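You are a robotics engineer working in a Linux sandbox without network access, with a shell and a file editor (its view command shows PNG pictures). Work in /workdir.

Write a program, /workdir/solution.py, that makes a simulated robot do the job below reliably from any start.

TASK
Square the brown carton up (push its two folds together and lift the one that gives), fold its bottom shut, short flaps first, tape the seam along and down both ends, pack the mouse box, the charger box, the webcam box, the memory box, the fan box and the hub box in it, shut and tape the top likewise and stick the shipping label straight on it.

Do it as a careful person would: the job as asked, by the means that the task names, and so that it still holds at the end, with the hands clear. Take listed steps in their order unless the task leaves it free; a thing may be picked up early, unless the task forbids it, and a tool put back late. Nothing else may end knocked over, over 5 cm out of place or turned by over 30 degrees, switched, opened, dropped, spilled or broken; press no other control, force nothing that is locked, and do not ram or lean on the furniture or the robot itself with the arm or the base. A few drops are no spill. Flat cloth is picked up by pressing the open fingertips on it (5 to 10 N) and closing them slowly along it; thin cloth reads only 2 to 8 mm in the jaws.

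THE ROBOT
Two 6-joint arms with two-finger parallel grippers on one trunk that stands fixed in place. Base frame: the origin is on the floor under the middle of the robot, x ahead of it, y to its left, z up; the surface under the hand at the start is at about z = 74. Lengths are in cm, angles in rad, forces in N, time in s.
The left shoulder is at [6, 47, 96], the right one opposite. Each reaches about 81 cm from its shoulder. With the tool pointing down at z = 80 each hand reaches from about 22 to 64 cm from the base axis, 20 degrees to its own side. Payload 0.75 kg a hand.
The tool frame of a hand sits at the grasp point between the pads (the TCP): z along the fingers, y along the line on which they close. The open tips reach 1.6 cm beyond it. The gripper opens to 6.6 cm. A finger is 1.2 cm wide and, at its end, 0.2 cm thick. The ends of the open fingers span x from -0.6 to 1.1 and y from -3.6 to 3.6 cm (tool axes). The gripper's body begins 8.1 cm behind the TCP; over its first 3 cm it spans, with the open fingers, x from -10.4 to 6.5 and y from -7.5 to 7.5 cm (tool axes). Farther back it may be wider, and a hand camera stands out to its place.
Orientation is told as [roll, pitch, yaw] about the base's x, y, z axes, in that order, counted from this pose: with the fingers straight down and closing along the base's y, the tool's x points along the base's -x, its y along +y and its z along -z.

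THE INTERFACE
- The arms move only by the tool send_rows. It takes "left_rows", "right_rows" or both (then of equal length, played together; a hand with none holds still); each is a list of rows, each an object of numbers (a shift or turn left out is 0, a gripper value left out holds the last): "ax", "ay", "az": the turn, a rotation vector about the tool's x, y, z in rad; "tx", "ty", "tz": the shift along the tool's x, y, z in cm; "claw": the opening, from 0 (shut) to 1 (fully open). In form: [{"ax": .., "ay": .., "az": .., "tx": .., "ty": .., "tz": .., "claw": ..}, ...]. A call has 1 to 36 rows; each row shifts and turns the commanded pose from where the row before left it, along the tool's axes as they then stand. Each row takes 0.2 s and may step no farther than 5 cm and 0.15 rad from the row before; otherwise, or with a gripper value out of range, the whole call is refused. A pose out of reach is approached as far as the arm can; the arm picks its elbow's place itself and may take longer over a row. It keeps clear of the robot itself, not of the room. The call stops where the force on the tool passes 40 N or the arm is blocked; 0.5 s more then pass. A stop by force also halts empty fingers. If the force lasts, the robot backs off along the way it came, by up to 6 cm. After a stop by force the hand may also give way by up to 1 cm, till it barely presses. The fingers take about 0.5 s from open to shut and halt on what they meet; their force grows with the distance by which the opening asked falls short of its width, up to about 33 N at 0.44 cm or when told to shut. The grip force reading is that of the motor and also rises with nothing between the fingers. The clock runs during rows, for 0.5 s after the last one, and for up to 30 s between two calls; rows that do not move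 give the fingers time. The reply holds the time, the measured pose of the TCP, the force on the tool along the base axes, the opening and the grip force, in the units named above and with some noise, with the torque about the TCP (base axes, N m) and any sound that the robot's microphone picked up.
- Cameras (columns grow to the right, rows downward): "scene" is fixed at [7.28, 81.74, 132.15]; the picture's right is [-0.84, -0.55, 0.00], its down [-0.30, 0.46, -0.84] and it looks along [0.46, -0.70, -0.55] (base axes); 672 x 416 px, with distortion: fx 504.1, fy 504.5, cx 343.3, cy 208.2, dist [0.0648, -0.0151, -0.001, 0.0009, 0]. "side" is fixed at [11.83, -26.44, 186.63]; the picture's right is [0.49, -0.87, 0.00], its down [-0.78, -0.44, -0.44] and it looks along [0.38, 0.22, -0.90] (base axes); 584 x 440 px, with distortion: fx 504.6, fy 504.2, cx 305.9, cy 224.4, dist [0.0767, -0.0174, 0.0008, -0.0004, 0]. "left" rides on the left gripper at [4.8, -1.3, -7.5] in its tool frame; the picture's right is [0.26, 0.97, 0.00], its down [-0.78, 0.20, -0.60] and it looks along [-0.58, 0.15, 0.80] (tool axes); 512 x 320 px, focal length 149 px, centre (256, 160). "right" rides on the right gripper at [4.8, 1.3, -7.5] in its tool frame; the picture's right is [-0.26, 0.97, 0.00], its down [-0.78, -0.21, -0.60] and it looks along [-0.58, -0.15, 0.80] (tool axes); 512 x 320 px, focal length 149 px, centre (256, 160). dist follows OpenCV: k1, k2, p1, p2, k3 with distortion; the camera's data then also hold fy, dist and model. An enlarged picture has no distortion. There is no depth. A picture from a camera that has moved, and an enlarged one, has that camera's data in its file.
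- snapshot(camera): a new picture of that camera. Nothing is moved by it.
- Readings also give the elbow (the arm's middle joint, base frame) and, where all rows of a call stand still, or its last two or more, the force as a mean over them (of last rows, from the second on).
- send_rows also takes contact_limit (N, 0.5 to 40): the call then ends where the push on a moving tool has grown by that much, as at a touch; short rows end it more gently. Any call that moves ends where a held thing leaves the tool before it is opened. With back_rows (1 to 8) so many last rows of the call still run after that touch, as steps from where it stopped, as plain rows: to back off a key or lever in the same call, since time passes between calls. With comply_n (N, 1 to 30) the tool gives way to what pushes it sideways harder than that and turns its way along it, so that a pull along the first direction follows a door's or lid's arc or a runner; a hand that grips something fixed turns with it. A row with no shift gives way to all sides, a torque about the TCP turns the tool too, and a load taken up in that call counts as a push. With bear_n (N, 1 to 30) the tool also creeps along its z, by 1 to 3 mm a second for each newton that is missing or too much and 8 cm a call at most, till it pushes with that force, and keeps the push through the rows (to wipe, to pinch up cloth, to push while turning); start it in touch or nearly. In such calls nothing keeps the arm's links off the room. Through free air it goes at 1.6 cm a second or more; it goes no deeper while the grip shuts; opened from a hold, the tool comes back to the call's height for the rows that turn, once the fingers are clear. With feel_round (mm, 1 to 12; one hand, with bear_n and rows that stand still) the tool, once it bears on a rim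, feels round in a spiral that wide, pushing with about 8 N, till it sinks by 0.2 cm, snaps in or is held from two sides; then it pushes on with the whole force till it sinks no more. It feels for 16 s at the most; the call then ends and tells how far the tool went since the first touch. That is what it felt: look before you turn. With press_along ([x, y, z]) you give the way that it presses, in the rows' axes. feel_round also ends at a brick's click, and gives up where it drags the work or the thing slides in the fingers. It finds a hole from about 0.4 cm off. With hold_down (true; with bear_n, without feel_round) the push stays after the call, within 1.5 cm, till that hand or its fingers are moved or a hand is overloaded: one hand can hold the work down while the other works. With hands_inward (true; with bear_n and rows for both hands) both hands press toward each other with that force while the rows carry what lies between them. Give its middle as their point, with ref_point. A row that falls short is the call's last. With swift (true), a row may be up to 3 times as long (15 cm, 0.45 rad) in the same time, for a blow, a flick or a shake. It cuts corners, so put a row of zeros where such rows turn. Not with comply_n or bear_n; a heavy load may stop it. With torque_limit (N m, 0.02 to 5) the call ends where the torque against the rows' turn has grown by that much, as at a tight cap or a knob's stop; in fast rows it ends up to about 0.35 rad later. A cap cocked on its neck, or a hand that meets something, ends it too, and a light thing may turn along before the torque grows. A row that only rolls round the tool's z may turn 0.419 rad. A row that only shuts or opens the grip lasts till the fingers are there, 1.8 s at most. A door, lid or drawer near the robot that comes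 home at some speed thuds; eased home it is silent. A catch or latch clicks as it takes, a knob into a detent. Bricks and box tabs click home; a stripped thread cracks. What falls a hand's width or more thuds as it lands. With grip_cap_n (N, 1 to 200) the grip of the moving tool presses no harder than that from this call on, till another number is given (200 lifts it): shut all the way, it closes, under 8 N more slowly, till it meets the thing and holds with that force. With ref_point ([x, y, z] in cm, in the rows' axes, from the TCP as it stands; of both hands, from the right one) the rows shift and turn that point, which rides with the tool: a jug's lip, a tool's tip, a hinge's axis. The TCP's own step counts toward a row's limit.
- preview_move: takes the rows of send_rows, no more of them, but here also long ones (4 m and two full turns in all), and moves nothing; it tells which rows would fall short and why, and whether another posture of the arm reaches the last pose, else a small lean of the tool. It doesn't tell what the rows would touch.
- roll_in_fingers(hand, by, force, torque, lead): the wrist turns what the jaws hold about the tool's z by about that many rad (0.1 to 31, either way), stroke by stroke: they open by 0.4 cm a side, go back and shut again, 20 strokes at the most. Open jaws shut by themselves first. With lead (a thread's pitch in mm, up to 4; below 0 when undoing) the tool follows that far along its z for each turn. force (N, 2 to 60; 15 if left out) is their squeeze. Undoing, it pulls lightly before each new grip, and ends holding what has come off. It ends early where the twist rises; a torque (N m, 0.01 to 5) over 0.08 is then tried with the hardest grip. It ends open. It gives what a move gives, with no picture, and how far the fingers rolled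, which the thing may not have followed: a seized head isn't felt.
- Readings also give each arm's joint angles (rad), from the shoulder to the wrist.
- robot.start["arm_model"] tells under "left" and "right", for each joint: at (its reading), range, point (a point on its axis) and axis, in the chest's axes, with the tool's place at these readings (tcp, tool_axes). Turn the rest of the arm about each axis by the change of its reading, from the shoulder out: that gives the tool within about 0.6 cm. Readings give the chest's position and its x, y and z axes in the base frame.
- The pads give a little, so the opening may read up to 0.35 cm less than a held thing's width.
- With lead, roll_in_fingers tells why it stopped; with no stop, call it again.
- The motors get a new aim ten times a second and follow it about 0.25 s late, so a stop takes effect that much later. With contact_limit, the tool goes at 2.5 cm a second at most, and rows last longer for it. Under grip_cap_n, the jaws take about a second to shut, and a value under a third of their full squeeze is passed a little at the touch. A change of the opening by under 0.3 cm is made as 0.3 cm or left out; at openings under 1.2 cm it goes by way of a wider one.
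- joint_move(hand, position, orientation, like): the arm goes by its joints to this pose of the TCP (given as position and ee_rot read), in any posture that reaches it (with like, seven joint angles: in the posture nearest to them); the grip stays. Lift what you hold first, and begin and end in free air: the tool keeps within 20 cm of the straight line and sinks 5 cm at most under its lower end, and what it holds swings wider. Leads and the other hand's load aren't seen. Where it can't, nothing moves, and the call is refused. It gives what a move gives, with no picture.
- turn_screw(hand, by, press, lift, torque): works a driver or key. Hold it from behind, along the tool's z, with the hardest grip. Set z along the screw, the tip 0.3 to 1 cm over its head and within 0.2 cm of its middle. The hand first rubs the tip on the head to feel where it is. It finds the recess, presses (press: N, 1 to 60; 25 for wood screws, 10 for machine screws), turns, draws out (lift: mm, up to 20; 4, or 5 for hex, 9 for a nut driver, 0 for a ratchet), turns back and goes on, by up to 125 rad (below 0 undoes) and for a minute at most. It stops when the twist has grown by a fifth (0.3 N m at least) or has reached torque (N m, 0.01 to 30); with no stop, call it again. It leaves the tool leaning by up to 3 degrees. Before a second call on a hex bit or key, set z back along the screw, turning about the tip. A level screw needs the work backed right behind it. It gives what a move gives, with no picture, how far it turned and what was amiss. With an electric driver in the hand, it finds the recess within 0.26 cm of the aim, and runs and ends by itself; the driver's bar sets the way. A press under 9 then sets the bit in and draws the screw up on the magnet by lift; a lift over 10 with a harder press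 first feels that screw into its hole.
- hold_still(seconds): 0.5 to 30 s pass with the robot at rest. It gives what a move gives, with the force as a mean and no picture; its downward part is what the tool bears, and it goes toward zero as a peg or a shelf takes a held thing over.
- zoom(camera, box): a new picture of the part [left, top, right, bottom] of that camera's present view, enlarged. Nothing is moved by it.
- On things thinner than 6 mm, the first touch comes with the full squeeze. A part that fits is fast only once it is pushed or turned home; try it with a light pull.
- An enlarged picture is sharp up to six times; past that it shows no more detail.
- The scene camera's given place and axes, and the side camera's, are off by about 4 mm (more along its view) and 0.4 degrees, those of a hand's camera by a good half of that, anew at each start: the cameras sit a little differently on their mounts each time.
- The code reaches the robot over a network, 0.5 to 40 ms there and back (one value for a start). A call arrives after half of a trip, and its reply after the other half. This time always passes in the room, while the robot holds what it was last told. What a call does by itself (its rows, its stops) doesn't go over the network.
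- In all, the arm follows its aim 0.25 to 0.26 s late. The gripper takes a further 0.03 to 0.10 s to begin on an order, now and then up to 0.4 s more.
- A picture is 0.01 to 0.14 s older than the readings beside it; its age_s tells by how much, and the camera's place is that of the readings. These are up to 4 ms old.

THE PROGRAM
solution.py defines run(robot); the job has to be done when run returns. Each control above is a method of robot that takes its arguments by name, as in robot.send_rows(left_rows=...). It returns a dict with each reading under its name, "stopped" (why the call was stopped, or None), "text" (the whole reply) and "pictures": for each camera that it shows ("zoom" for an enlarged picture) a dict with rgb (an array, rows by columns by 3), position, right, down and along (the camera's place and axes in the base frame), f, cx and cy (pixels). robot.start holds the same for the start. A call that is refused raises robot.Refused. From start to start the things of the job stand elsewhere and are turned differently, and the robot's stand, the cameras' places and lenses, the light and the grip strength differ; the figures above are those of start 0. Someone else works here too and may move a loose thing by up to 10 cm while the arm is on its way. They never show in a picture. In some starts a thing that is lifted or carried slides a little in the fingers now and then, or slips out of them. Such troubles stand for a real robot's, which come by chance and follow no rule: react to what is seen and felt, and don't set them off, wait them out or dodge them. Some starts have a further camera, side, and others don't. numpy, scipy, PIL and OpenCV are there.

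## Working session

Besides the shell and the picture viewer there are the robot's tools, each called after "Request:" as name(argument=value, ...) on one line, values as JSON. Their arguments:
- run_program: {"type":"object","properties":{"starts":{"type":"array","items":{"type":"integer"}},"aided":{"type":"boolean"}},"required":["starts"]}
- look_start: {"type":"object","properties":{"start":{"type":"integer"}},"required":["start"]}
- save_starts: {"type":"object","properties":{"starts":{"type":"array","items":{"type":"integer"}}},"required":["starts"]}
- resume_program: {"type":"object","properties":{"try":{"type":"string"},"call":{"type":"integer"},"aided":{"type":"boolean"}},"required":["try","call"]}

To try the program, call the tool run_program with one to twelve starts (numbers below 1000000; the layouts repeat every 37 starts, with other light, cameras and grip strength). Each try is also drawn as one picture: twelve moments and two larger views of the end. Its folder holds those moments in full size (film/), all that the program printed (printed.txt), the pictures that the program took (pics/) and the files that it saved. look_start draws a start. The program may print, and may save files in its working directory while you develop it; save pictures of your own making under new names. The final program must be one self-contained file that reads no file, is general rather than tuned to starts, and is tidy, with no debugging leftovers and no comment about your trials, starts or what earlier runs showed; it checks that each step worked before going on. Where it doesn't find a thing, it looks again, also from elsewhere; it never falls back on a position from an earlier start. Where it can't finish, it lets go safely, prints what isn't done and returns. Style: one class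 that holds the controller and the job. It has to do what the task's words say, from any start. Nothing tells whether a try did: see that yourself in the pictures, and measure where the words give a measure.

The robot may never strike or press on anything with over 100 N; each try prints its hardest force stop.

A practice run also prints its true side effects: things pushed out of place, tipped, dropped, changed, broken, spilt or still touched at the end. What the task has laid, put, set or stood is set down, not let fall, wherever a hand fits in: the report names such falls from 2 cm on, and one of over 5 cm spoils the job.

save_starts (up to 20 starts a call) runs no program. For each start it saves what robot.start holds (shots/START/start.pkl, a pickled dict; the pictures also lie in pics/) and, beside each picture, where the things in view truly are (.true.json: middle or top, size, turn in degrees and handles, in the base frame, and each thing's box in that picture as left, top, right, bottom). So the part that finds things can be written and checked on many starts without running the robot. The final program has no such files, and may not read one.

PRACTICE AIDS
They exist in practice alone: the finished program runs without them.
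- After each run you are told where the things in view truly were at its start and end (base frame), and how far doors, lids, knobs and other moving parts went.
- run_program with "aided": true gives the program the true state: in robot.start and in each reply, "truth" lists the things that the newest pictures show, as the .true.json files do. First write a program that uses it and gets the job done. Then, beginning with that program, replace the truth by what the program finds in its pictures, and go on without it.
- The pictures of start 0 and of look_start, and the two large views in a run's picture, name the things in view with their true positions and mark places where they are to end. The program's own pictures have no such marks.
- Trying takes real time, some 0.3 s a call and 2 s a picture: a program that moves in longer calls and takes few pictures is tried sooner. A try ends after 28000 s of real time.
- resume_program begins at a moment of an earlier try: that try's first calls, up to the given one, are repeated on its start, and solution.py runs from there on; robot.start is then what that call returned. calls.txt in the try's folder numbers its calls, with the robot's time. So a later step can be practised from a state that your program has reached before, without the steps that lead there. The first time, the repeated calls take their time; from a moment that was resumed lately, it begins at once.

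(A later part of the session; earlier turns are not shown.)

```bash
cd /workdir && sed -n 1,290p p/g_job.py
```

```text
    # ------------------------------------------------------------ the boxes

    def lay_out_work(self):
        """Chooses the places where the carton is opened, stood up and taped, clear of the tape gun."""
        gun = solids_of(self.things['gun'])
        edge = corners(gun)[..., 1].max()
        self.stand_place, self.tape_place = vec(38.3, max(0, edge + 14.5), 0), vec(38, max(-6, edge + 10), 0)
        for y in max(9, edge + 31) + np.arange(10):
            self.flat_place = vec(44.3, y, TABLE), turn(UP * np.radians(-100))
            if gap_between(hand_points(compose(self.flat_place, at_fold(-1, 28.5, .1, .55)), FULL_OPENING), gun) > 1:
                break

    def work_room(self):
        """The room that the carton and the left hand need."""
        y = self.flat_place[0][1]
        return np.array([block((0, -90, 70), (110, max(27, y + 16), 99)), block((0, 0, 77), (110, y + 19, 99)),
                         block((28, 0, 78), (44, 47, 99))])

    def room_for(self, hand, pose, opening, others):
        """How much room the hand has at a box, up to 1 cm; below zero if it cannot get there."""
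        if self.posture(hand, [shifted(pose, 7 * UP), pose]) is None:
            return -1
        points = hand_points(pose, opening)
        return min(1, gap_between(points, others), points[-len(BODY_POINTS):, 2].min() - TABLE - .5)

    def best_grasp(self, hand, name):
        """The cost, the pose in the box's axes and the opening of the best way to take a box."""
        item, size, others, best = self.things[name], BOXES[name], self.solids(name), (9, None, None)
        for lean, flip in itertools.product(LEANS, range(4)):
            if awkwardness(lean) >= best[0]:
                break
            for shift in {0, -np.sign(lean[0]) * (size[flip % 2] / 2 - 1.6)}:
                way = gripping(size, flip, .5, shift, *lean)
                room = self.room_for(hand, compose(item.pose, way[0]), way[1], others) if way else -1
                cost = awkwardness(lean) + .02 * abs(shift) + 2 * (1 - room)
                if room > .1 and cost < best[0]:
                    best = cost, *way
        return best

    def packing_grasp(self, name, things):
        """The box's pose, turned so that it can be taken for packing, and how it is taken; None if it cannot."""
        plan, size, names = PACKING[name], BOXES[name], list(PACKING)
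        grasp, opening = gripping(size, 2, plan.lift, plan.shift)
        others = np.vstack([solids_of(things[other]) for other in names[names.index(name) + 1:] + ['carton']])
        poses = [compose(things[name].pose, (0 * UP, turn(UP * SQUARE * flip))) for flip in range(0, 4, 1 if size[0] == size[1] else 2)]
        rooms = [self.room_for(LEFT, compose(pose, grasp), opening, others) for pose in poses]
        return (poses[np.argmax(rooms)], grasp, opening) if max(rooms) > .4 else None

    def in_the_way(self, name):
        points = lattice(solids_of(self.things[name]), 2)
        return gap_between(points, self.work_room()) < 0 or not self.packing_grasp(name, self.things)

    def free_places(self, name):
        """Poses on the table where the box is out of the way and can be taken for packing."""
        size, found = BOXES[name], []
        others = np.vstack([self.solids(name), grown(self.work_room(), -.7)])
        places = grid(vec(46, 45, TABLE + size[2] / 2), 13.5, 15, 1.5).reshape(-1, 3)
        for yaw in np.radians(np.arange(0, 180, 30)):
            points = lattice(solids_of(thing(name, 0 * UP, yaw)), 2.5)
            gaps = distances((places[:, None] + points).reshape(-1, 3), others).min(0).reshape(len(places), -1).min(1)
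            found += [(abs(gap - 2.8) - .05 * place[1], place, yaw) for gap, place in zip(gaps, places) if gap > 1.5]
        settled = [other for other in BOXES if other != name and other in self.things and not self.in_the_way(other)]
        for _, place, yaw in sorted(found, key=lambda entry: entry[0]):
            things = {**self.things, name: thing(name, place, yaw)}
            if all(self.packing_grasp(other, things) for other in [name] + settled):
                yield from ((place, turn(UP * angle)) for angle in (yaw, yaw + np.pi))

    def handover_places(self, name):
        """Poses on top of the flat carton where the left hand can take over a box from the right one."""
        carton = self.things['carton'].pose
        places = [compose(carton, (vec(u, v, 1.15 + BOXES[name][2] / 2), np.eye(3)))[0] for u in range(0, 17, 2) for v in (-4, 0, 4)]
        for place in sorted(places, key=lambda place: norm(place[:2] - (40, 4))):
            yield from ((place, turn(UP * yaw)) for yaw in np.radians(np.arange(0, 360, 30)))

    def take_box(self, hand, name, grasp, opening):
        frame = self.hover(name, {hand: [shifted(grasp, 7 * UP), grasp]}, opening)
        if self.room_for(hand, compose(frame, grasp), opening, self.solids(name)) < -.1:
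            raise RuntimeError(f'there is no room for the fingers at the {name} box')
        self.move({hand: [shifted(grasp, 3 * UP)]}, 10, frame)
        self.settle(hand)
        self.move({hand: [grasp]}, 6, frame)
        if norm(self.lag(hand)) > .9:
            raise RuntimeError(f'the fingers do not get round the {name} box')
        self.grip(hand, 0)
        place, axes = compose(inverse(self.at(hand)), frame)
        across = np.abs(axes[1, :2]).argmax()
        if abs(self.width(hand) + .1 - BOXES[name][across]) > .45:
            raise RuntimeError(f'the {name} box is not in the fingers')
        aligned = turn(np.cross(axes[:, across], ACROSS * np.sign(axes[1, across]))) @ axes
        self.things[name].pose = compose(self.at(hand), (place * (1, 0, 1), aligned))
        self.hold(hand, name, 1.)
        self.move({hand: [shifted(self.aim(hand), 7 * UP)]}, 12)

    def set_box_down(self, hand):
        """Sets the held box down out of the way, or within the reach of the left hand."""
        name = self.arm[hand].held
        opening, others = min(FULL_OPENING, self.width(hand) + 1.5), self.solids(name)
        for place in self.free_places(name) if hand == LEFT else self.handover_places(name):
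            pose = self.holding(hand, place)
            if self.room_for(hand, pose, opening, others) > .3:
                break
        else:
            raise RuntimeError(f'there is no free place for the {name} box')
        self.approach(hand, [shifted(pose, 7 * UP), pose])
        self.move({hand: [shifted(pose, 2 * UP)]}, 10)
        self.settle(hand, within=.3)
        self.move({hand: [pose]}, 4)
        self.release(hand, opening)
        self.things[name].pose = place
        self.move({hand: [shifted(pose, 7 * UP)]}, 12)
        self.find(name, [hand])

    def move_box(self, names):
        """Moves the one of these boxes that is easiest to take."""
        for hand in HANDS:
            name, (_, grasp, opening) = min(((name, self.best_grasp(hand, name)) for name in names), key=lambda entry: entry[1][0])
            if grasp:
                self.park(*(other for other in HANDS if other != hand))
                self.take_box(hand, name, grasp, opening)
                return self.set_box_down(hand)
        raise RuntimeError(f'neither hand can take the {names[0]} box')

    def make_room(self):
        for _ in range(2 * len(BOXES)):
            names = [name for name in BOXES if self.in_the_way(name)]
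            if not names:
                return
            self.move_box(names)
        raise RuntimeError('the boxes are still in the way')

    def pack(self, name):
        plan = PACKING[name]
        self.park(RIGHT)
        self.find(name)
        if not self.packing_grasp(name, self.things):
            self.move_box([name])
        self.things[name].pose, grasp, opening = self.packing_grasp(name, self.things)
        self.take_box(LEFT, name, grasp, opening)
        carton, planned = self.things['carton'].pose, compose(packed(name), grasp)
        height = CARRYING_HEIGHT - carton[0][2]
        over = lifted(shifted(planned, plan.aside * ACROSS), height)
        entry = vec(over[0][0] / 2, 19, height), over[1]
        self.approach(LEFT, [entry, over, planned], carton)
        carton = self.find('carton', [LEFT]).pose
        self.move({LEFT: [over]}, 15, carton)
        self.gauge(LEFT, vec(.7, .05, .7, .02, .15, .02))
        slid = self.arm[LEFT].grasp[0] - inverse(grasp)[0]
        if norm(slid) > 1.2 or norm(turn_of(self.arm[LEFT].grasp[1] @ grasp[1])) > .2:
            raise RuntimeError(f'the {name} box has slid in the fingers')
        goal = shifted(planned, -planned[1] @ slid)
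        above = shifted(goal, (5.6 if plan.aside else 4) * UP)
        self.move({LEFT: [shifted(above, plan.aside * ACROSS)]}, 10, carton)
        self.settle(LEFT, within=.15)
        self.move({LEFT: [above, goal]}, 4, carton)
        if self.lag(LEFT)[2] > 1.2:
            raise RuntimeError(f'the {name} box does not go down into the carton')
        self.release(LEFT, self.width(LEFT) + .9)
        self.things[name].pose = compose(carton, (plan.place + (FLOOR + BOXES[name][2] / 2) * UP, turn(UP * heading(plan.way))))
        self.move({LEFT: [lifted(goal, height)]}, 10, carton)
        self.check_packed(name)
        self.move({LEFT: [entry]}, 15, carton)

    def check_packed(self, name):
        item = self.things[name]
        match = self.spot(name, item, self.look(item.pose[0], 9, [LEFT]))
        if match:
            item.pose = match.pose

    # ------------------------------------------------------------ squaring the carton up

    def drag_carton(self):
        """Slides the flat carton, under the fingertips, to where both hands have room at its folds."""
        for _ in range(5):
            start, end = self.things['carton'].pose, self.flat_place
            if norm(start[0] - end[0]) < 1.5 and norm(turn_of(start[1] @ end[1].T)) < .08:
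                return
            between = start[0] + (end[0] - start[0]) * ACROSS, start[1]
            touches = (fingertips(vec(u, v, 1.), -UP, x) for _, u, v in sorted((np.hypot(u - 8, v), u, v) for u in range(-8, 9, 2)
                                                                            for v in range(-10, 9, 2)) for x in (-ACROSS, ACROSS))
            for touch in touches:
                run = [compose(frame, shifted(touch, rise * UP)) for frame, rise in ((start, 6), (start, 0), (between, 0), (end, 0), (end, 6))]
                if min(pose[0][0] for pose in run) > min(32, start[0][0]) and self.posture(LEFT, run) is not None:
                    break
            self.travel(LEFT, self.posture(LEFT, run), FULL_OPENING)
            start = self.hover('carton', {LEFT: [shifted(touch, 6 * UP), touch]})
            pressed = shifted(touch, -1.3 * UP)
            self.move({LEFT: [shifted(touch, 1.5 * UP)]}, 10, start)
            self.move({LEFT: [pressed]}, 3, start)
            self.move({LEFT: [compose(between, pressed), compose(end, pressed)]}, 4)
            self.move({LEFT: [shifted(touch, 6 * UP)]}, 6, end)
            self.things['carton'].pose = end
            self.find('carton', [LEFT])
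        raise RuntimeError('the flat carton does not come along')

    def break_open(self):
        """Pushes the two folds together and lifts the right one."""
        self.drag_carton()
        frame = self.hover('carton', {LEFT: [at_fold(1, -12.5, 7, .35), at_fold(1, -11, .2, .35)],
                                      RIGHT: [at_fold(-1, 28.5, 7, .55), at_fold(-1, 28.5, .1, .55), under_wall(75)]}, FULL_OPENING)
        self.move({LEFT: [at_fold(1, -12.5, 1, .35)], RIGHT: [at_fold(-1, 28.5, 1, .55)]}, 8, frame)
        self.settle(*HANDS)
        self.move({LEFT: [at_fold(1, -12.3, .2, .35), at_fold(1, -11, .1, .35)],
                   RIGHT: [at_fold(-1, 28.3, .1, .55), at_fold(-1, 25, .1, .55)]}, 3, frame)
        self.move({RIGHT: [at_fold(-1, 24.5, 3.5, .55), at_fold(-1, 21.5, 4.5, .55)]}, 2, frame)
        rise = (25, 15, 2.7), (35, 14.5, 1.7), (45, 14, 1.2), (55, 14, .7), (65, 14, .7), (78, 14, .7)
        self.move({LEFT: [at_fold(1, -11, 1 + angle / 78, max(.35, np.radians(angle - 38))) for angle, _, _ in rise],
                   RIGHT: [under_wall(*step) for step in rise]}, 4, frame)
        self.wait(4)
        self.move({RIGHT: [under_wall(angle, 14) for angle in (60, 45, 30, 15)]}, 5, frame)
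        self.move({LEFT: [at_fold(1, -14, 5, .6), at_fold(1, -16, 14, .5)]}, 10, frame)
        self.things['carton'].angles[0] = np.radians(58)
        if self.find('carton', HANDS, [0]).angles[0] > np.radians(78):
            raise RuntimeError('neither fold gives')

    def square_up(self):
        if self.things['carton'].angles[0] > np.radians(78):
            self.break_open()
        frame = self.hover('carton', {LEFT: [pinning(8, 3), pinning(0)]}, 0)
        self.move({LEFT: [pinning(4, 2), pinning(2)]}, 8, frame)
        self.settle(LEFT, within=.3)
        self.move({LEFT: [pinning(-.2)]}, 3, frame)
        push = 138.
        for _ in range(5):
            begin = 80 - np.degrees(self.things['carton'].angles[0])
            sweep = [under_wall(angle) for angle in np.linspace(begin, push, 16)]
            self.approach(RIGHT, sweep, frame)
            self.move({RIGHT: sweep}, 8, frame)
            self.wait(6)
            self.move({RIGHT: [under_wall(angle) for angle in np.linspace(push, 65, 10)]}, 8, frame)
            self.things['carton'].angles[0] = np.radians(2)
            carton = self.find('carton', [RIGHT], [0])
            frame, lacking = carton.pose, np.degrees(carton.angles[0])
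            if lacking < 2.5:
                break
            push += min(lacking, 6)
        else:
            raise RuntimeError('the carton does not stay square')
        self.move({LEFT: [pinning(2), pinning(6, 3), pinning(20, 3)], RIGHT: [under_wall(*step) for step in ((55,), (50, 17), (50, 22))]}, 8, frame)
        place, axes = compose(frame, lying_middle(carton.angles[0]))
        self.things['carton'] = thing('tube', place, 0, carton.angles, axes)

    # ------------------------------------------------------------ folding

    def pinch(self, hand):
        """Takes the tube by the flap of its left wall."""
        side = SIDE[hand]
        frame = self.hover('carton', {hand: [pinching(side, 5.5), pinching(side)]}, 5)
        self.move({hand: [pinching(side, 3)]}, 10, frame)
        self.settle(hand)
        self.move({hand: [pinching(side)]}, 6, frame)
        self.grip(hand, 0)
        if not .1 < self.width(hand) < .6:
            raise RuntimeError('the flap is not in the fingers')
        self.hold(hand, 'carton')

    def let_go_of_flap(self, hand):
        self.release(hand, 4.6)
        self.move({hand: [compose(self.aim(hand), (-6 * UP, np.eye(3)))]}, 10)

    def carry_tube(self, hand, poses):
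        self.move({hand: [compose(pose, pinching(SIDE[hand])) for pose in poses[:-1]]}, 8)
        self.move({hand: [compose(poses[-1], pinching(SIDE[hand]))]}, 4)

    def stand_up(self):
        self.park(LEFT)
        self.pinch(RIGHT)
        place, axes = self.things['carton'].pose
        standing = self.stand_place + (TABLE + REST_HEIGHT['tube'] + .1) * UP, turn(-UP * SQUARE)
        self.carry_tube(RIGHT, [(place + 4 * UP, axes), (at_height((place + standing[0]) / 2, 92), axes @ turn(-.5 * AHEAD)),
                                shifted(standing, 4 * UP), standing])
        self.let_go_of_flap(RIGHT)
        self.things['carton'].pose = shifted(standing, -.1 * UP)
        self.find('carton', [RIGHT], [0])

    def fold_short_flap(self, hand):
        """Bends a short flap of the tube in, so far that it stays shut, while the other hand holds the tube."""
        side, index = SIDE[hand], 2 if hand == LEFT else 1
        out = -side * AHEAD
        start = shifted(at_short_corner(side, 0, 6.8, 6.55), 1.5 * out)
        for push in 155, 160, 164:
            sweep = [at_short_corner(side, *step) for step in ((50, 6.3), (70, 5.5), (90,), (115,), (135,), (push,))]
            frame = self.things['carton'].pose
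            self.approach(hand, [shifted(start, 6 * UP + 1.5 * out), start] + sweep, frame, 0)
            self.move({hand: [start]}, 12, frame)
            self.settle(hand)
            self.move({hand: [at_short_corner(side, angle, 6.8, 6.55) for angle in (0, 25)]}, 3, frame)
            self.move({hand: sweep}, 8, frame)
            self.wait(12)
            self.move({hand: [at_short_corner(side, *step) for step in ((120,), (90,), (40,), (15, 12))]}, 10, frame)
            self.things['carton'].angles[index] = np.radians(87)
```

```bash
cd /workdir && sed -n 290,540p p/g_job.py; cat dry2.py; cat dryall; cat sub.py
```

```text
            self.things['carton'].angles[index] = np.radians(87)
            if self.find('carton', [hand], [0, index]).angles[index] > np.radians(82):
                return
        raise RuntimeError('a short flap does not stay down')

    def fold_bottom_short_flaps(self):
        self.pinch(RIGHT)
        self.fold_short_flap(LEFT)
        self.let_go_of_flap(RIGHT)
        self.park(RIGHT)
        self.pinch(LEFT)
        self.fold_short_flap(RIGHT)
        self.park(RIGHT)
        place = self.things['carton'].pose[0]
        poses = [(place + 1.5 * UP, turn(UP * np.radians(yaw))) for yaw in (-90, -60, -30, 0)]
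        end = at_height(self.tape_place, TABLE + REST_HEIGHT['tube']), poses[-1][1]
        self.carry_tube(LEFT, poses + [shifted(end, 1.5 * UP), end])
        self.let_go_of_flap(LEFT)
        self.things['carton'].pose = end
        self.find('carton', [LEFT], [0])

    def close_long_flaps(self):
        """Folds the long flaps down from both sides; the left hand stays across the seam."""
        carton = self.things['carton']
        if carton.angles[3] < -.5:
            runs = {hand: [shifted(at_long_edge(side, -90), 3 * side * ACROSS + rise * UP) for rise in (9, 0)]
                    + [at_long_edge(side, angle) for angle in (-90, -75, -60, -45, -30, -15, 0)] for hand, side in SIDE.items()}
        else:
            runs = {hand: [shifted(behind_long_flap(side, 0, 5), vec(0, out * side, rise)) for out, rise in ((4, 8), (1.5, 0))]
                    for hand, side in SIDE.items()}
        angles = 5, 15, 30, 45, 60, 75, 90
        runs[LEFT] += [behind_long_flap(1, angle, 5 + angle / 90, angle / 120) for angle in angles]
        runs[RIGHT] += [behind_long_flap(-1, angle, 5 - angle / 200, angle / 50) for angle in angles]
        frame = self.hover('carton', runs, 0)
        self.move({hand: run[1:2] for hand, run in runs.items()}, 10, frame)
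        self.settle(*HANDS)
        self.move({hand: run[2:] for hand, run in runs.items()}, 5.5, frame)
        self.move({LEFT: [behind_long_flap(1, 90, radius, .3) for radius in (7.5, 9.2)]}, 3, frame)
        self.move({LEFT: [behind_long_flap(1, 90, 9.2, 2.3)], RIGHT: [behind_long_flap(-1, 90, 4.5, -1)]}, 3, frame)
        self.move({RIGHT: [behind_long_flap(-1, 90, -7.5, -8)]}, 15, frame)
        self.things['carton'].angles[1:] = SQUARE
        if self.find('carton', [RIGHT], [0, 3, 4]).angles[3:].min() < np.radians(80):
            raise RuntimeError('the long flaps do not shut')

    def clamp_and_turn(self, start, end, height):
        """Takes the carton between the fingertips of both hands and tips it a quarter turn toward the robot."""
        def both(*steps):
            return {hand: [clamping(side, *step) for step in steps] for hand, side in SIDE.items()}

        self.move(both((start, SQUARE, 2.5), (start, SQUARE, 1)))
        self.settle(*HANDS)
        self.move(both((start, SQUARE, -.6)), 3)
        self.move(both((at_height(start, height), SQUARE, -.6), (at_height(end, height), 0, -.6)), 8)
        self.move(both((end, 0, -.6)), 5)
        self.move(both((end, 0, 2)), 4)

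    def turn_over(self):
        grip, crate = vec(2, 0, .7), at_height(PACKING_PLACE, TABLE + REST_HEIGHT['crate'])
        frame = self.hover('carton', {hand: [clamping(side, grip + 10 * UP, SQUARE, 5), clamping(side, grip, SQUARE, 0), clamping(side, grip, 0, 0)]
                                      for hand, side in SIDE.items()}, 5.3)
        halfway = at_height(crate - 2.5 * AHEAD, 87.2)
        self.clamp_and_turn(compose(frame, (grip, np.eye(3)))[0], halfway, 95)
        again = halfway + 3.9 * AHEAD
        self.move({hand: [clamping(side, again + rise * UP, roll, 2.5) for roll, rise in ((0, 3), (SQUARE, 3))] for hand, side in SIDE.items()})
        end = crate + vec(-2, 0, 3.3)
        self.clamp_and_turn(again, end, 92)
        self.move({hand: [clamping(side, end + 16 * UP, 0, 8)] for hand, side in SIDE.items()})
        self.things['carton'] = thing('crate', crate, 0, np.zeros(5))
        self.find('carton', HANDS)

    def bend_flaps(self, pose_at, angles, seconds, leave):
        """Bends two opposite flaps of the open carton with both hands, and holds them till they have set."""
        runs = {hand: [shifted(pose_at(side, angles[0]), 7 * UP)] + [pose_at(side, angle) for angle in angles] for hand, side in SIDE.items()}
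        frame = self.hover('carton', runs, 0)
        self.move({hand: run[1:2] for hand, run in runs.items()}, 12, frame)
        self.settle(*HANDS)
        self.move({hand: run[2:] for hand, run in runs.items()}, 6, frame)
        self.wait(seconds)
        self.move({hand: [pose_at(side, angle) for angle in leave] + [shifted(pose_at(side, leave[-1] * .75), 8 * UP)]
                   for hand, side in SIDE.items()}, 8, frame)

    def spread_long_flaps(self):
        self.bend_flaps(inside_long_flap, np.linspace(15, -150, 12), 4, (-110, -85, -60))
        self.things['carton'].angles[3:] = -SQUARE
        self.find('carton', HANDS, [3, 4])

    def fold_top_short_flaps(self):
        for name in BOXES:
            self.things.pop(name, None)
        self.bend_flaps(at_short_middle, np.linspace(-15, 149, 9), 15, (85, 60))
        self.things['carton'].angles[1:3] = np.radians(87)
        self.find('carton', HANDS, [1, 2])

    def shove_to_tape_place(self):
        self.park(RIGHT)
        frame = self.hover('carton', {LEFT: [shifted(shoving(12), 12 * UP), shoving(12), shoving(-10)]}, FULL_OPENING)
        end = vec(frame[0][0], self.tape_place[1], frame[0][2]), np.eye(3)
        self.move({LEFT: [shoving(12), shoving(1)]}, 10, frame)
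        self.settle(LEFT)
        self.move({LEFT: [compose(frame, shoving(0)), compose(end, shoving(0))]}, 4)
        self.move({LEFT: [shoving(12), shifted(shoving(12), 12 * UP)]}, 10, end)
        self.things['carton'].pose = end
        self.find('carton', [LEFT])

    # ------------------------------------------------------------ tape and label

    def rearing_way(self):
        """The way up from the gun's place that has most room and does not overtax the shoulder."""
        home, others = self.things['gun'].pose, np.vstack([PLATFORM, self.solids('gun')])
        points = np.vstack([lattice(shape('gun', ())[0], 3), hand_points(AT_HANDLE, 2)])
        hanging = shifted(compose((self.tape_place + 92 * UP, np.eye(3)), rolling(12, -9, 10)), -20 * ACROSS)

        def merit(way):
            tools = [compose(pose, AT_HANDLE) for pose in way]
            if self.posture(RIGHT, tools) is None:
                return -99
            levers = [norm((np.array([place - WRIST_TO_TOOL * axes[:, 2], place]) - SHOULDER[RIGHT])[:, :2]) for place, axes in tools]
            room = min(gap_between(place + points @ axes.T, others) for place, axes in filled(way)[2:])
            return min(room, 2) - .3 * max(0, np.max(np.dot(levers, (1.53, .85))) - 125)

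        return max(([compose(home, pose) for pose in rearing(-length * mix(AHEAD, ACROSS, angle))] + [shifted(hanging, 10 * UP)]
                    for length in (10, 14, 18, 22, 26) for angle in (0, .15, -.15, .3)), key=merit)

    def take_gun(self):
        """Takes the gun by its handle and rears it up, so that it hangs from the fingers."""
        grasp = AT_HANDLE
        home = self.hover('gun', {RIGHT: [shifted(grasp, 10 * UP), grasp]}, 4.6)
        self.gun_way = self.rearing_way()
        self.move({RIGHT: [shifted(grasp, 4 * UP)]}, 12, home)
        self.settle(RIGHT)
        self.move({RIGHT: [grasp]}, 6, home)
        self.settle(RIGHT)
        self.grip(RIGHT, 0)
        if abs(self.width(RIGHT) - 1.9) > .4:
            raise RuntimeError('the tape gun is not in the fingers')
        self.hold(RIGHT, 'gun', 4.4)
        self.move_gun(self.gun_way[1:], 8)

    def move_gun(self, poses, speed, frame=(np.zeros(3), np.eye(3))):
        self.move({RIGHT: [self.holding(RIGHT, pose) for pose in poses]}, speed, frame)

    def gauge_gun(self):
        self.gauge(RIGHT, vec(.6, .15, .6, .04, .15, .1))

    def put_gun_back(self):
        self.move_gun(self.gun_way[-1:], 10)
        self.gauge_gun()
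        self.move_gun(self.gun_way[::-1], 8)
        self.release(RIGHT, 4.6)
        self.things['gun'].pose = self.gun_way[0]
        self.move({RIGHT: [shifted(self.aim(RIGHT), 12 * UP)]})
        self.find('gun', [RIGHT])

    def tape_seam(self):
        """Runs the tape up the far end, along the seam and down the near end."""
        def roll(speed, *steps):
            self.move_gun([rolling(*step) for step in steps], speed, frame)

        self.close_long_flaps()
        self.take_gun()
        frame = self.things['carton'].pose
        roll(10, (13.8, 3, 10))
        self.gauge_gun()
        frame = self.find('carton').pose
        roll(10, (13.8, 3, 10))
        self.settle(RIGHT)
        roll(6, (13.3, -5, 10))
        roll(2, (7.8, -5, -3), (7.8, -.3, -3))
        for end in (12.5, -.7, 10), (5, -.7, 10):
            roll(4, (12.5, -.3, 8), (12.5, 2.2, 10), (8.5, 2.2, 10))
            roll(2.5, (8.5, -.7, 10), end)
        self.move({LEFT: [leaning(1, vec(-2, across, LID + rise)) for across, rise in ((-1.3, 1.5), (5.5, 1.5), (5.5, -2))]}, 7, frame)
        roll(4, (-10.5, -.7, 10))
        roll(2.5, (-11, .5, 10), (-12.5, 1, 10), (-14, 1, 15))
        roll(8, (-14, 0, 35), (-13, -.7, 68))
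        roll(2.5, (-9.3, 0, 68), (-9.3, 2.5, 68), (-9.3, -1.5, 68), (-14, -3, 55))
        self.gauge_gun()
        roll(5, (-16, -4.5, 35), (-17, 9, 20))
        self.move({LEFT: [leaning(1, vec(-2, 16, LID + 8))]}, 15, frame)
        self.move_gun([shifted(rolling(0, 9, 10), -16 * ACROSS)], 12, frame)
        self.put_gun_back()

    def stick_label(self):
        """Peels the label off its feeder, lays it beside the tape from its far edge on, and wipes it down."""
        self.park(LEFT)
        nip, edge = -4.3 * AHEAD, vec(5.7, -4.05, LID)
        peel = [nip + vec(*step) for step in ((-4, 0, 7), (-3, 0, 0), (0, 0, 0), (0, 0, 1.1), (.7, 0, 3), (2.5, 0, 7), (4, 0, 13))]
        lay = [edge + radius * mix(-AHEAD, UP, np.radians(angle)) for angle, radius in ((55, 12), (47, 9.8), (35, 9.8), (22, 9.7), (11.5, 9.5))]

        def room(swing):
            run = ([compose(self.things['feeder'].pose, at_label(point, swing)) for point in peel]
                   + [compose(self.things['carton'].pose, at_label(point, swing)) for point in lay])
            if self.posture(RIGHT, run) is None:
                return -9
            return min(2, gap_between(hand_points(run[1], 3), np.vstack([PLATFORM, self.solids('feeder')])))

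        swing = max((.5, -.5, .25, -.25, .75, -.75, 0), key=room)
        peel, lay = ([at_label(point, swing) for point in points] for points in (peel, lay))
        feeder = self.hover('feeder', {RIGHT: peel}, 3)
        self.move({RIGHT: peel[1:2]}, 10, feeder)
        self.settle(RIGHT)
        self.move({RIGHT: peel[2:3]}, 5, feeder)
        self.settle(RIGHT, within=.15)
        self.grip(RIGHT, 0)
        self.move({RIGHT: peel[3:]}, 3, feeder)
        frame = self.find('carton').pose
        self.move({RIGHT: [shifted(lay[0], 4 * UP), lay[0]]}, 10, frame)
        self.settle(RIGHT, within=.15)
        self.move({RIGHT: lay[1:]}, 3, frame)
        self.grip(RIGHT, 1.3)
        self.move({RIGHT: [shifted(lay[-1], way) for way in (vec(-3, 0, .3), vec(-5, 0, 8))]}, 4, frame)
        wipe = [fingertips(edge + vec(along, 0, rise), mix(-UP, AHEAD, .5), -AHEAD)
                for along, rise in ((-.6, 5), (-.6, 1.2), (-.6, -.3), (-11.2, -.3), (-11.2, 6))]
        self.approach(RIGHT, wipe, frame, 4)
        self.move({RIGHT: wipe[1:2]}, 8, frame)
        self.move({RIGHT: wipe[2:]}, 3, frame)

    # ------------------------------------------------------------ the whole job

    def steps(self):
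        return [('find the things', self.survey),
                ('set the boxes aside', self.make_room),
                ('square the carton up', self.square_up),
                ('stand it up', self.stand_up),
                ('fold the short bottom flaps', self.fold_bottom_short_flaps),
                ('shut and tape the bottom', self.tape_seam),
                ('turn the carton over', self.turn_over),
                ('spread its long flaps', self.spread_long_flaps),
                *((f'pack the {name} box', functools.partial(self.pack, name)) for name in PACKING),
                ('fold the short top flaps', self.fold_top_short_flaps),
                ('push the carton to the tape gun', self.shove_to_tape_place),
                ('shut and tape the top', self.tape_seam),
                ('stick the label on', self.stick_label),
                ('take the hands away', functools.partial(self.park, *HANDS))]

    def work(self):
        for hand in HANDS:
            self.sync(hand)
        for _, step in self.steps():
            step()


def run(robot):
    Packer(robot).work()
"""ideal robot, known things: reach and clearance of the whole job. python3 dry2.py [layouts]"""
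import glob,pickle,sys,time,traceback
exec(''.join(open(f).read() for f in sorted(glob.glob('/workdir/p/[a-z]_*.py'))))
np.set_printoptions(precision=2,suppress=True,linewidth=170)
LAY=pickle.load(open('st/layouts.pkl','rb'))
class Fake:
    class Refused(Exception): pass
    def __init__(s,n): s.start=pickle.load(open(f'/workdir/shots/{n}/start.pkl','rb')); s.n=0; s.rows=0; s.w={h:6.6 for h in HANDS}
    def rep(s):
        s.n+=1; r=dict(s.start)
        for h in HANDS: r[h+'_joint angles']=np.insert(s.p.arm[h].wish*MIRROR[h],2,0); r[h+'_width']=s.w[h]
        return r
    def send_rows(s,**kw):
        for h in HANDS:
            rows=kw.get(h+'_rows')
            if rows and 'claw' in rows[0]:
                s.w[h]=rows[0]['claw']*6.6
                if s.w[h]==0:
                    f=sys._getframe(4); n=f.f_code.co_name
                    if n=='take_box': L=f.f_locals; s.w[h]=BOXES[L['name']][np.abs(L['grasp'][1][:2,1]).argmax()]-.1
                    if n=='pinch': s.w[h]=.23
                    if n=='take_gun': s.w[h]=1.9
        s.rows+=len(rows or kw['left_rows']); return s.rep()
    def __getattr__(s,k): return lambda **kw: s.rep()
class Dry(Packer):
    def survey(s): s.park(*HANDS); s.things=s.lay; s.lay_out_work()
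    def find(s,name,*a): s.robot.n+=2; return s.things[name]
    def gauge(s,*a): pass
    def check_packed(s,*a): pass
    def check_tape(s,*a): pass
    def check_label(s,*a): pass
    def play(s,paths,opening=None):
        f=sys._getframe(1)
        while f.f_code.co_name in('move','move_gun','roll','settle','grip','release','travel','approach','park','hover','carry_tube'): f=f.f_back
        where=f.f_code.co_name
        for i in range(0,max(map(len,paths.values())),2):
            Q={h:paths[h][i] if h in paths else s.arm[h].wish for h in HANDS}
            for h in paths:
                a=s.arm[h]; pose,el,wr,_=forward(h,Q[h]); w=s.width(h); o=RIGHT if h==LEFT else LEFT
                P=hand_points(pose,w); body=P[len(P)-len(BODY_POINTS):]
                G={n:gap_between(P,solids_of(t)) for n,t in s.things.items() if n!=a.held and n!='carton' and not(where=='take_box' and n==f.f_locals['name']) and not(n=='gun' and 'gun' in where) and not(n=='feeder' and 'label' in where) and not (n in BOXES and n==f.f_locals.get('name'))}
                G['table']=body[:,2].min()-74; G['plat']=min(gap_between(P,PLATFORM),gap_between(np.linspace(el,wr,7),PLATFORM[:1])-4); G['arm']=gap_between(P,arm_solids(o,Q[o],NO_ERROR,s.width(o)))
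                if a.held=='gun':
                    gp=lattice(placed(shape('gun',())[0],compose(pose,a.grasp)),3); G['gun-feeder']=gap_between(gp,solids_of(s.things['feeder'])); G['gun-arm']=gap_between(gp,arm_solids(o,Q[o],NO_ERROR,0))
                    if where!='tape_seam': G['gun-carton']=gap_between(np.vstack([gp,P]),solids_of(s.things['carton']))
                    G['torque']=132-1.53*norm((wr-SHOULDER[h])[:2])-.85*norm((pose[0]-SHOULDER[h])[:2])+1
                if where in('pack','take_box','set_box_down','stick_label','take_gun'): G['carton']=gap_between(body,solids_of(s.things['carton']))
                G['q5']=abs(Q[h][4])*5 if sys._getframe(1).f_code.co_name=='move' else 9
                for k,g in G.items():
                    key=(where,h[0],k)
                    if g<min(.5,s.worst.get(key,(9,))[0]): s.worst[key]=g,f.f_lineno
        super().play(paths,opening)
for n in [int(a) for a in sys.argv[1:]] or range(37):
    r=Fake(n); p=r.p=Dry(r); p.lay=LAY[n]; p.worst={}; t=time.time()
    g=p.lay['gun']; k=0
    try: p.work(); end='ok'
    except Exception as e: end='FAIL %s @ %s'%(e,[f'{x.name}:{x.line[:50]}' for x in traceback.extract_tb(e.__traceback__)[2:4]] if not isinstance(e,RuntimeError) else [f'{x.name}:{x.lineno}' for x in traceback.extract_tb(e.__traceback__)[2:]])
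    print(n,end,'y0 %.0f'%p.flat_place[0][1],'calls',r.n,'rows',r.rows,'%.0fs'%(time.time()-t),' '.join('%s/%s/%s:%.1f@%d'%(*k,*v) for k,v in p.worst.items()),flush=True)
#!/bin/bash
(python3 dry2.py $(seq 0 2 36) > /tmp/a.txt &  python3 dry2.py $(seq 1 2 36) > /tmp/b.txt; wait); sort -n /tmp/a.txt /tmp/b.txt | sed -E 's/calls [0-9]+ rows [0-9]+ [0-9]+s//' | grep -vE '^[0-9]+ ok y0 [0-9]+ *$' | cut -c1-250
def sub(f,a,b,n=1):
    f='/workdir/p/'+{'a':'a_geo','b':'b_things','c':'c_see','d':'d_poses','e':'e_arms','f':'f_look','g':'g_job'}.get(f,f)+'.py'
    s=open(f).read(); assert s.count(a)>=1,('missing',a); assert n==0 or s.count(a)==n,('count',s.count(a),a); open(f,'w').write(s.replace(a,b))
def rep(f,a,z,b):
    """replace from a up to (not including) z"""
    f='/workdir/p/'+{'a':'a_geo','b':'b_things','c':'c_see','d':'d_poses','e':'e_arms','f':'f_look','g':'g_job'}.get(f,f)+'.py'
    s=open(f).read(); assert s.count(a)==1,(s.count(a),a); i=s.index(a); j=s.index(z,i+1) if z else len(s); open(f,'w').write(s[:i]+b+s[j:])
```

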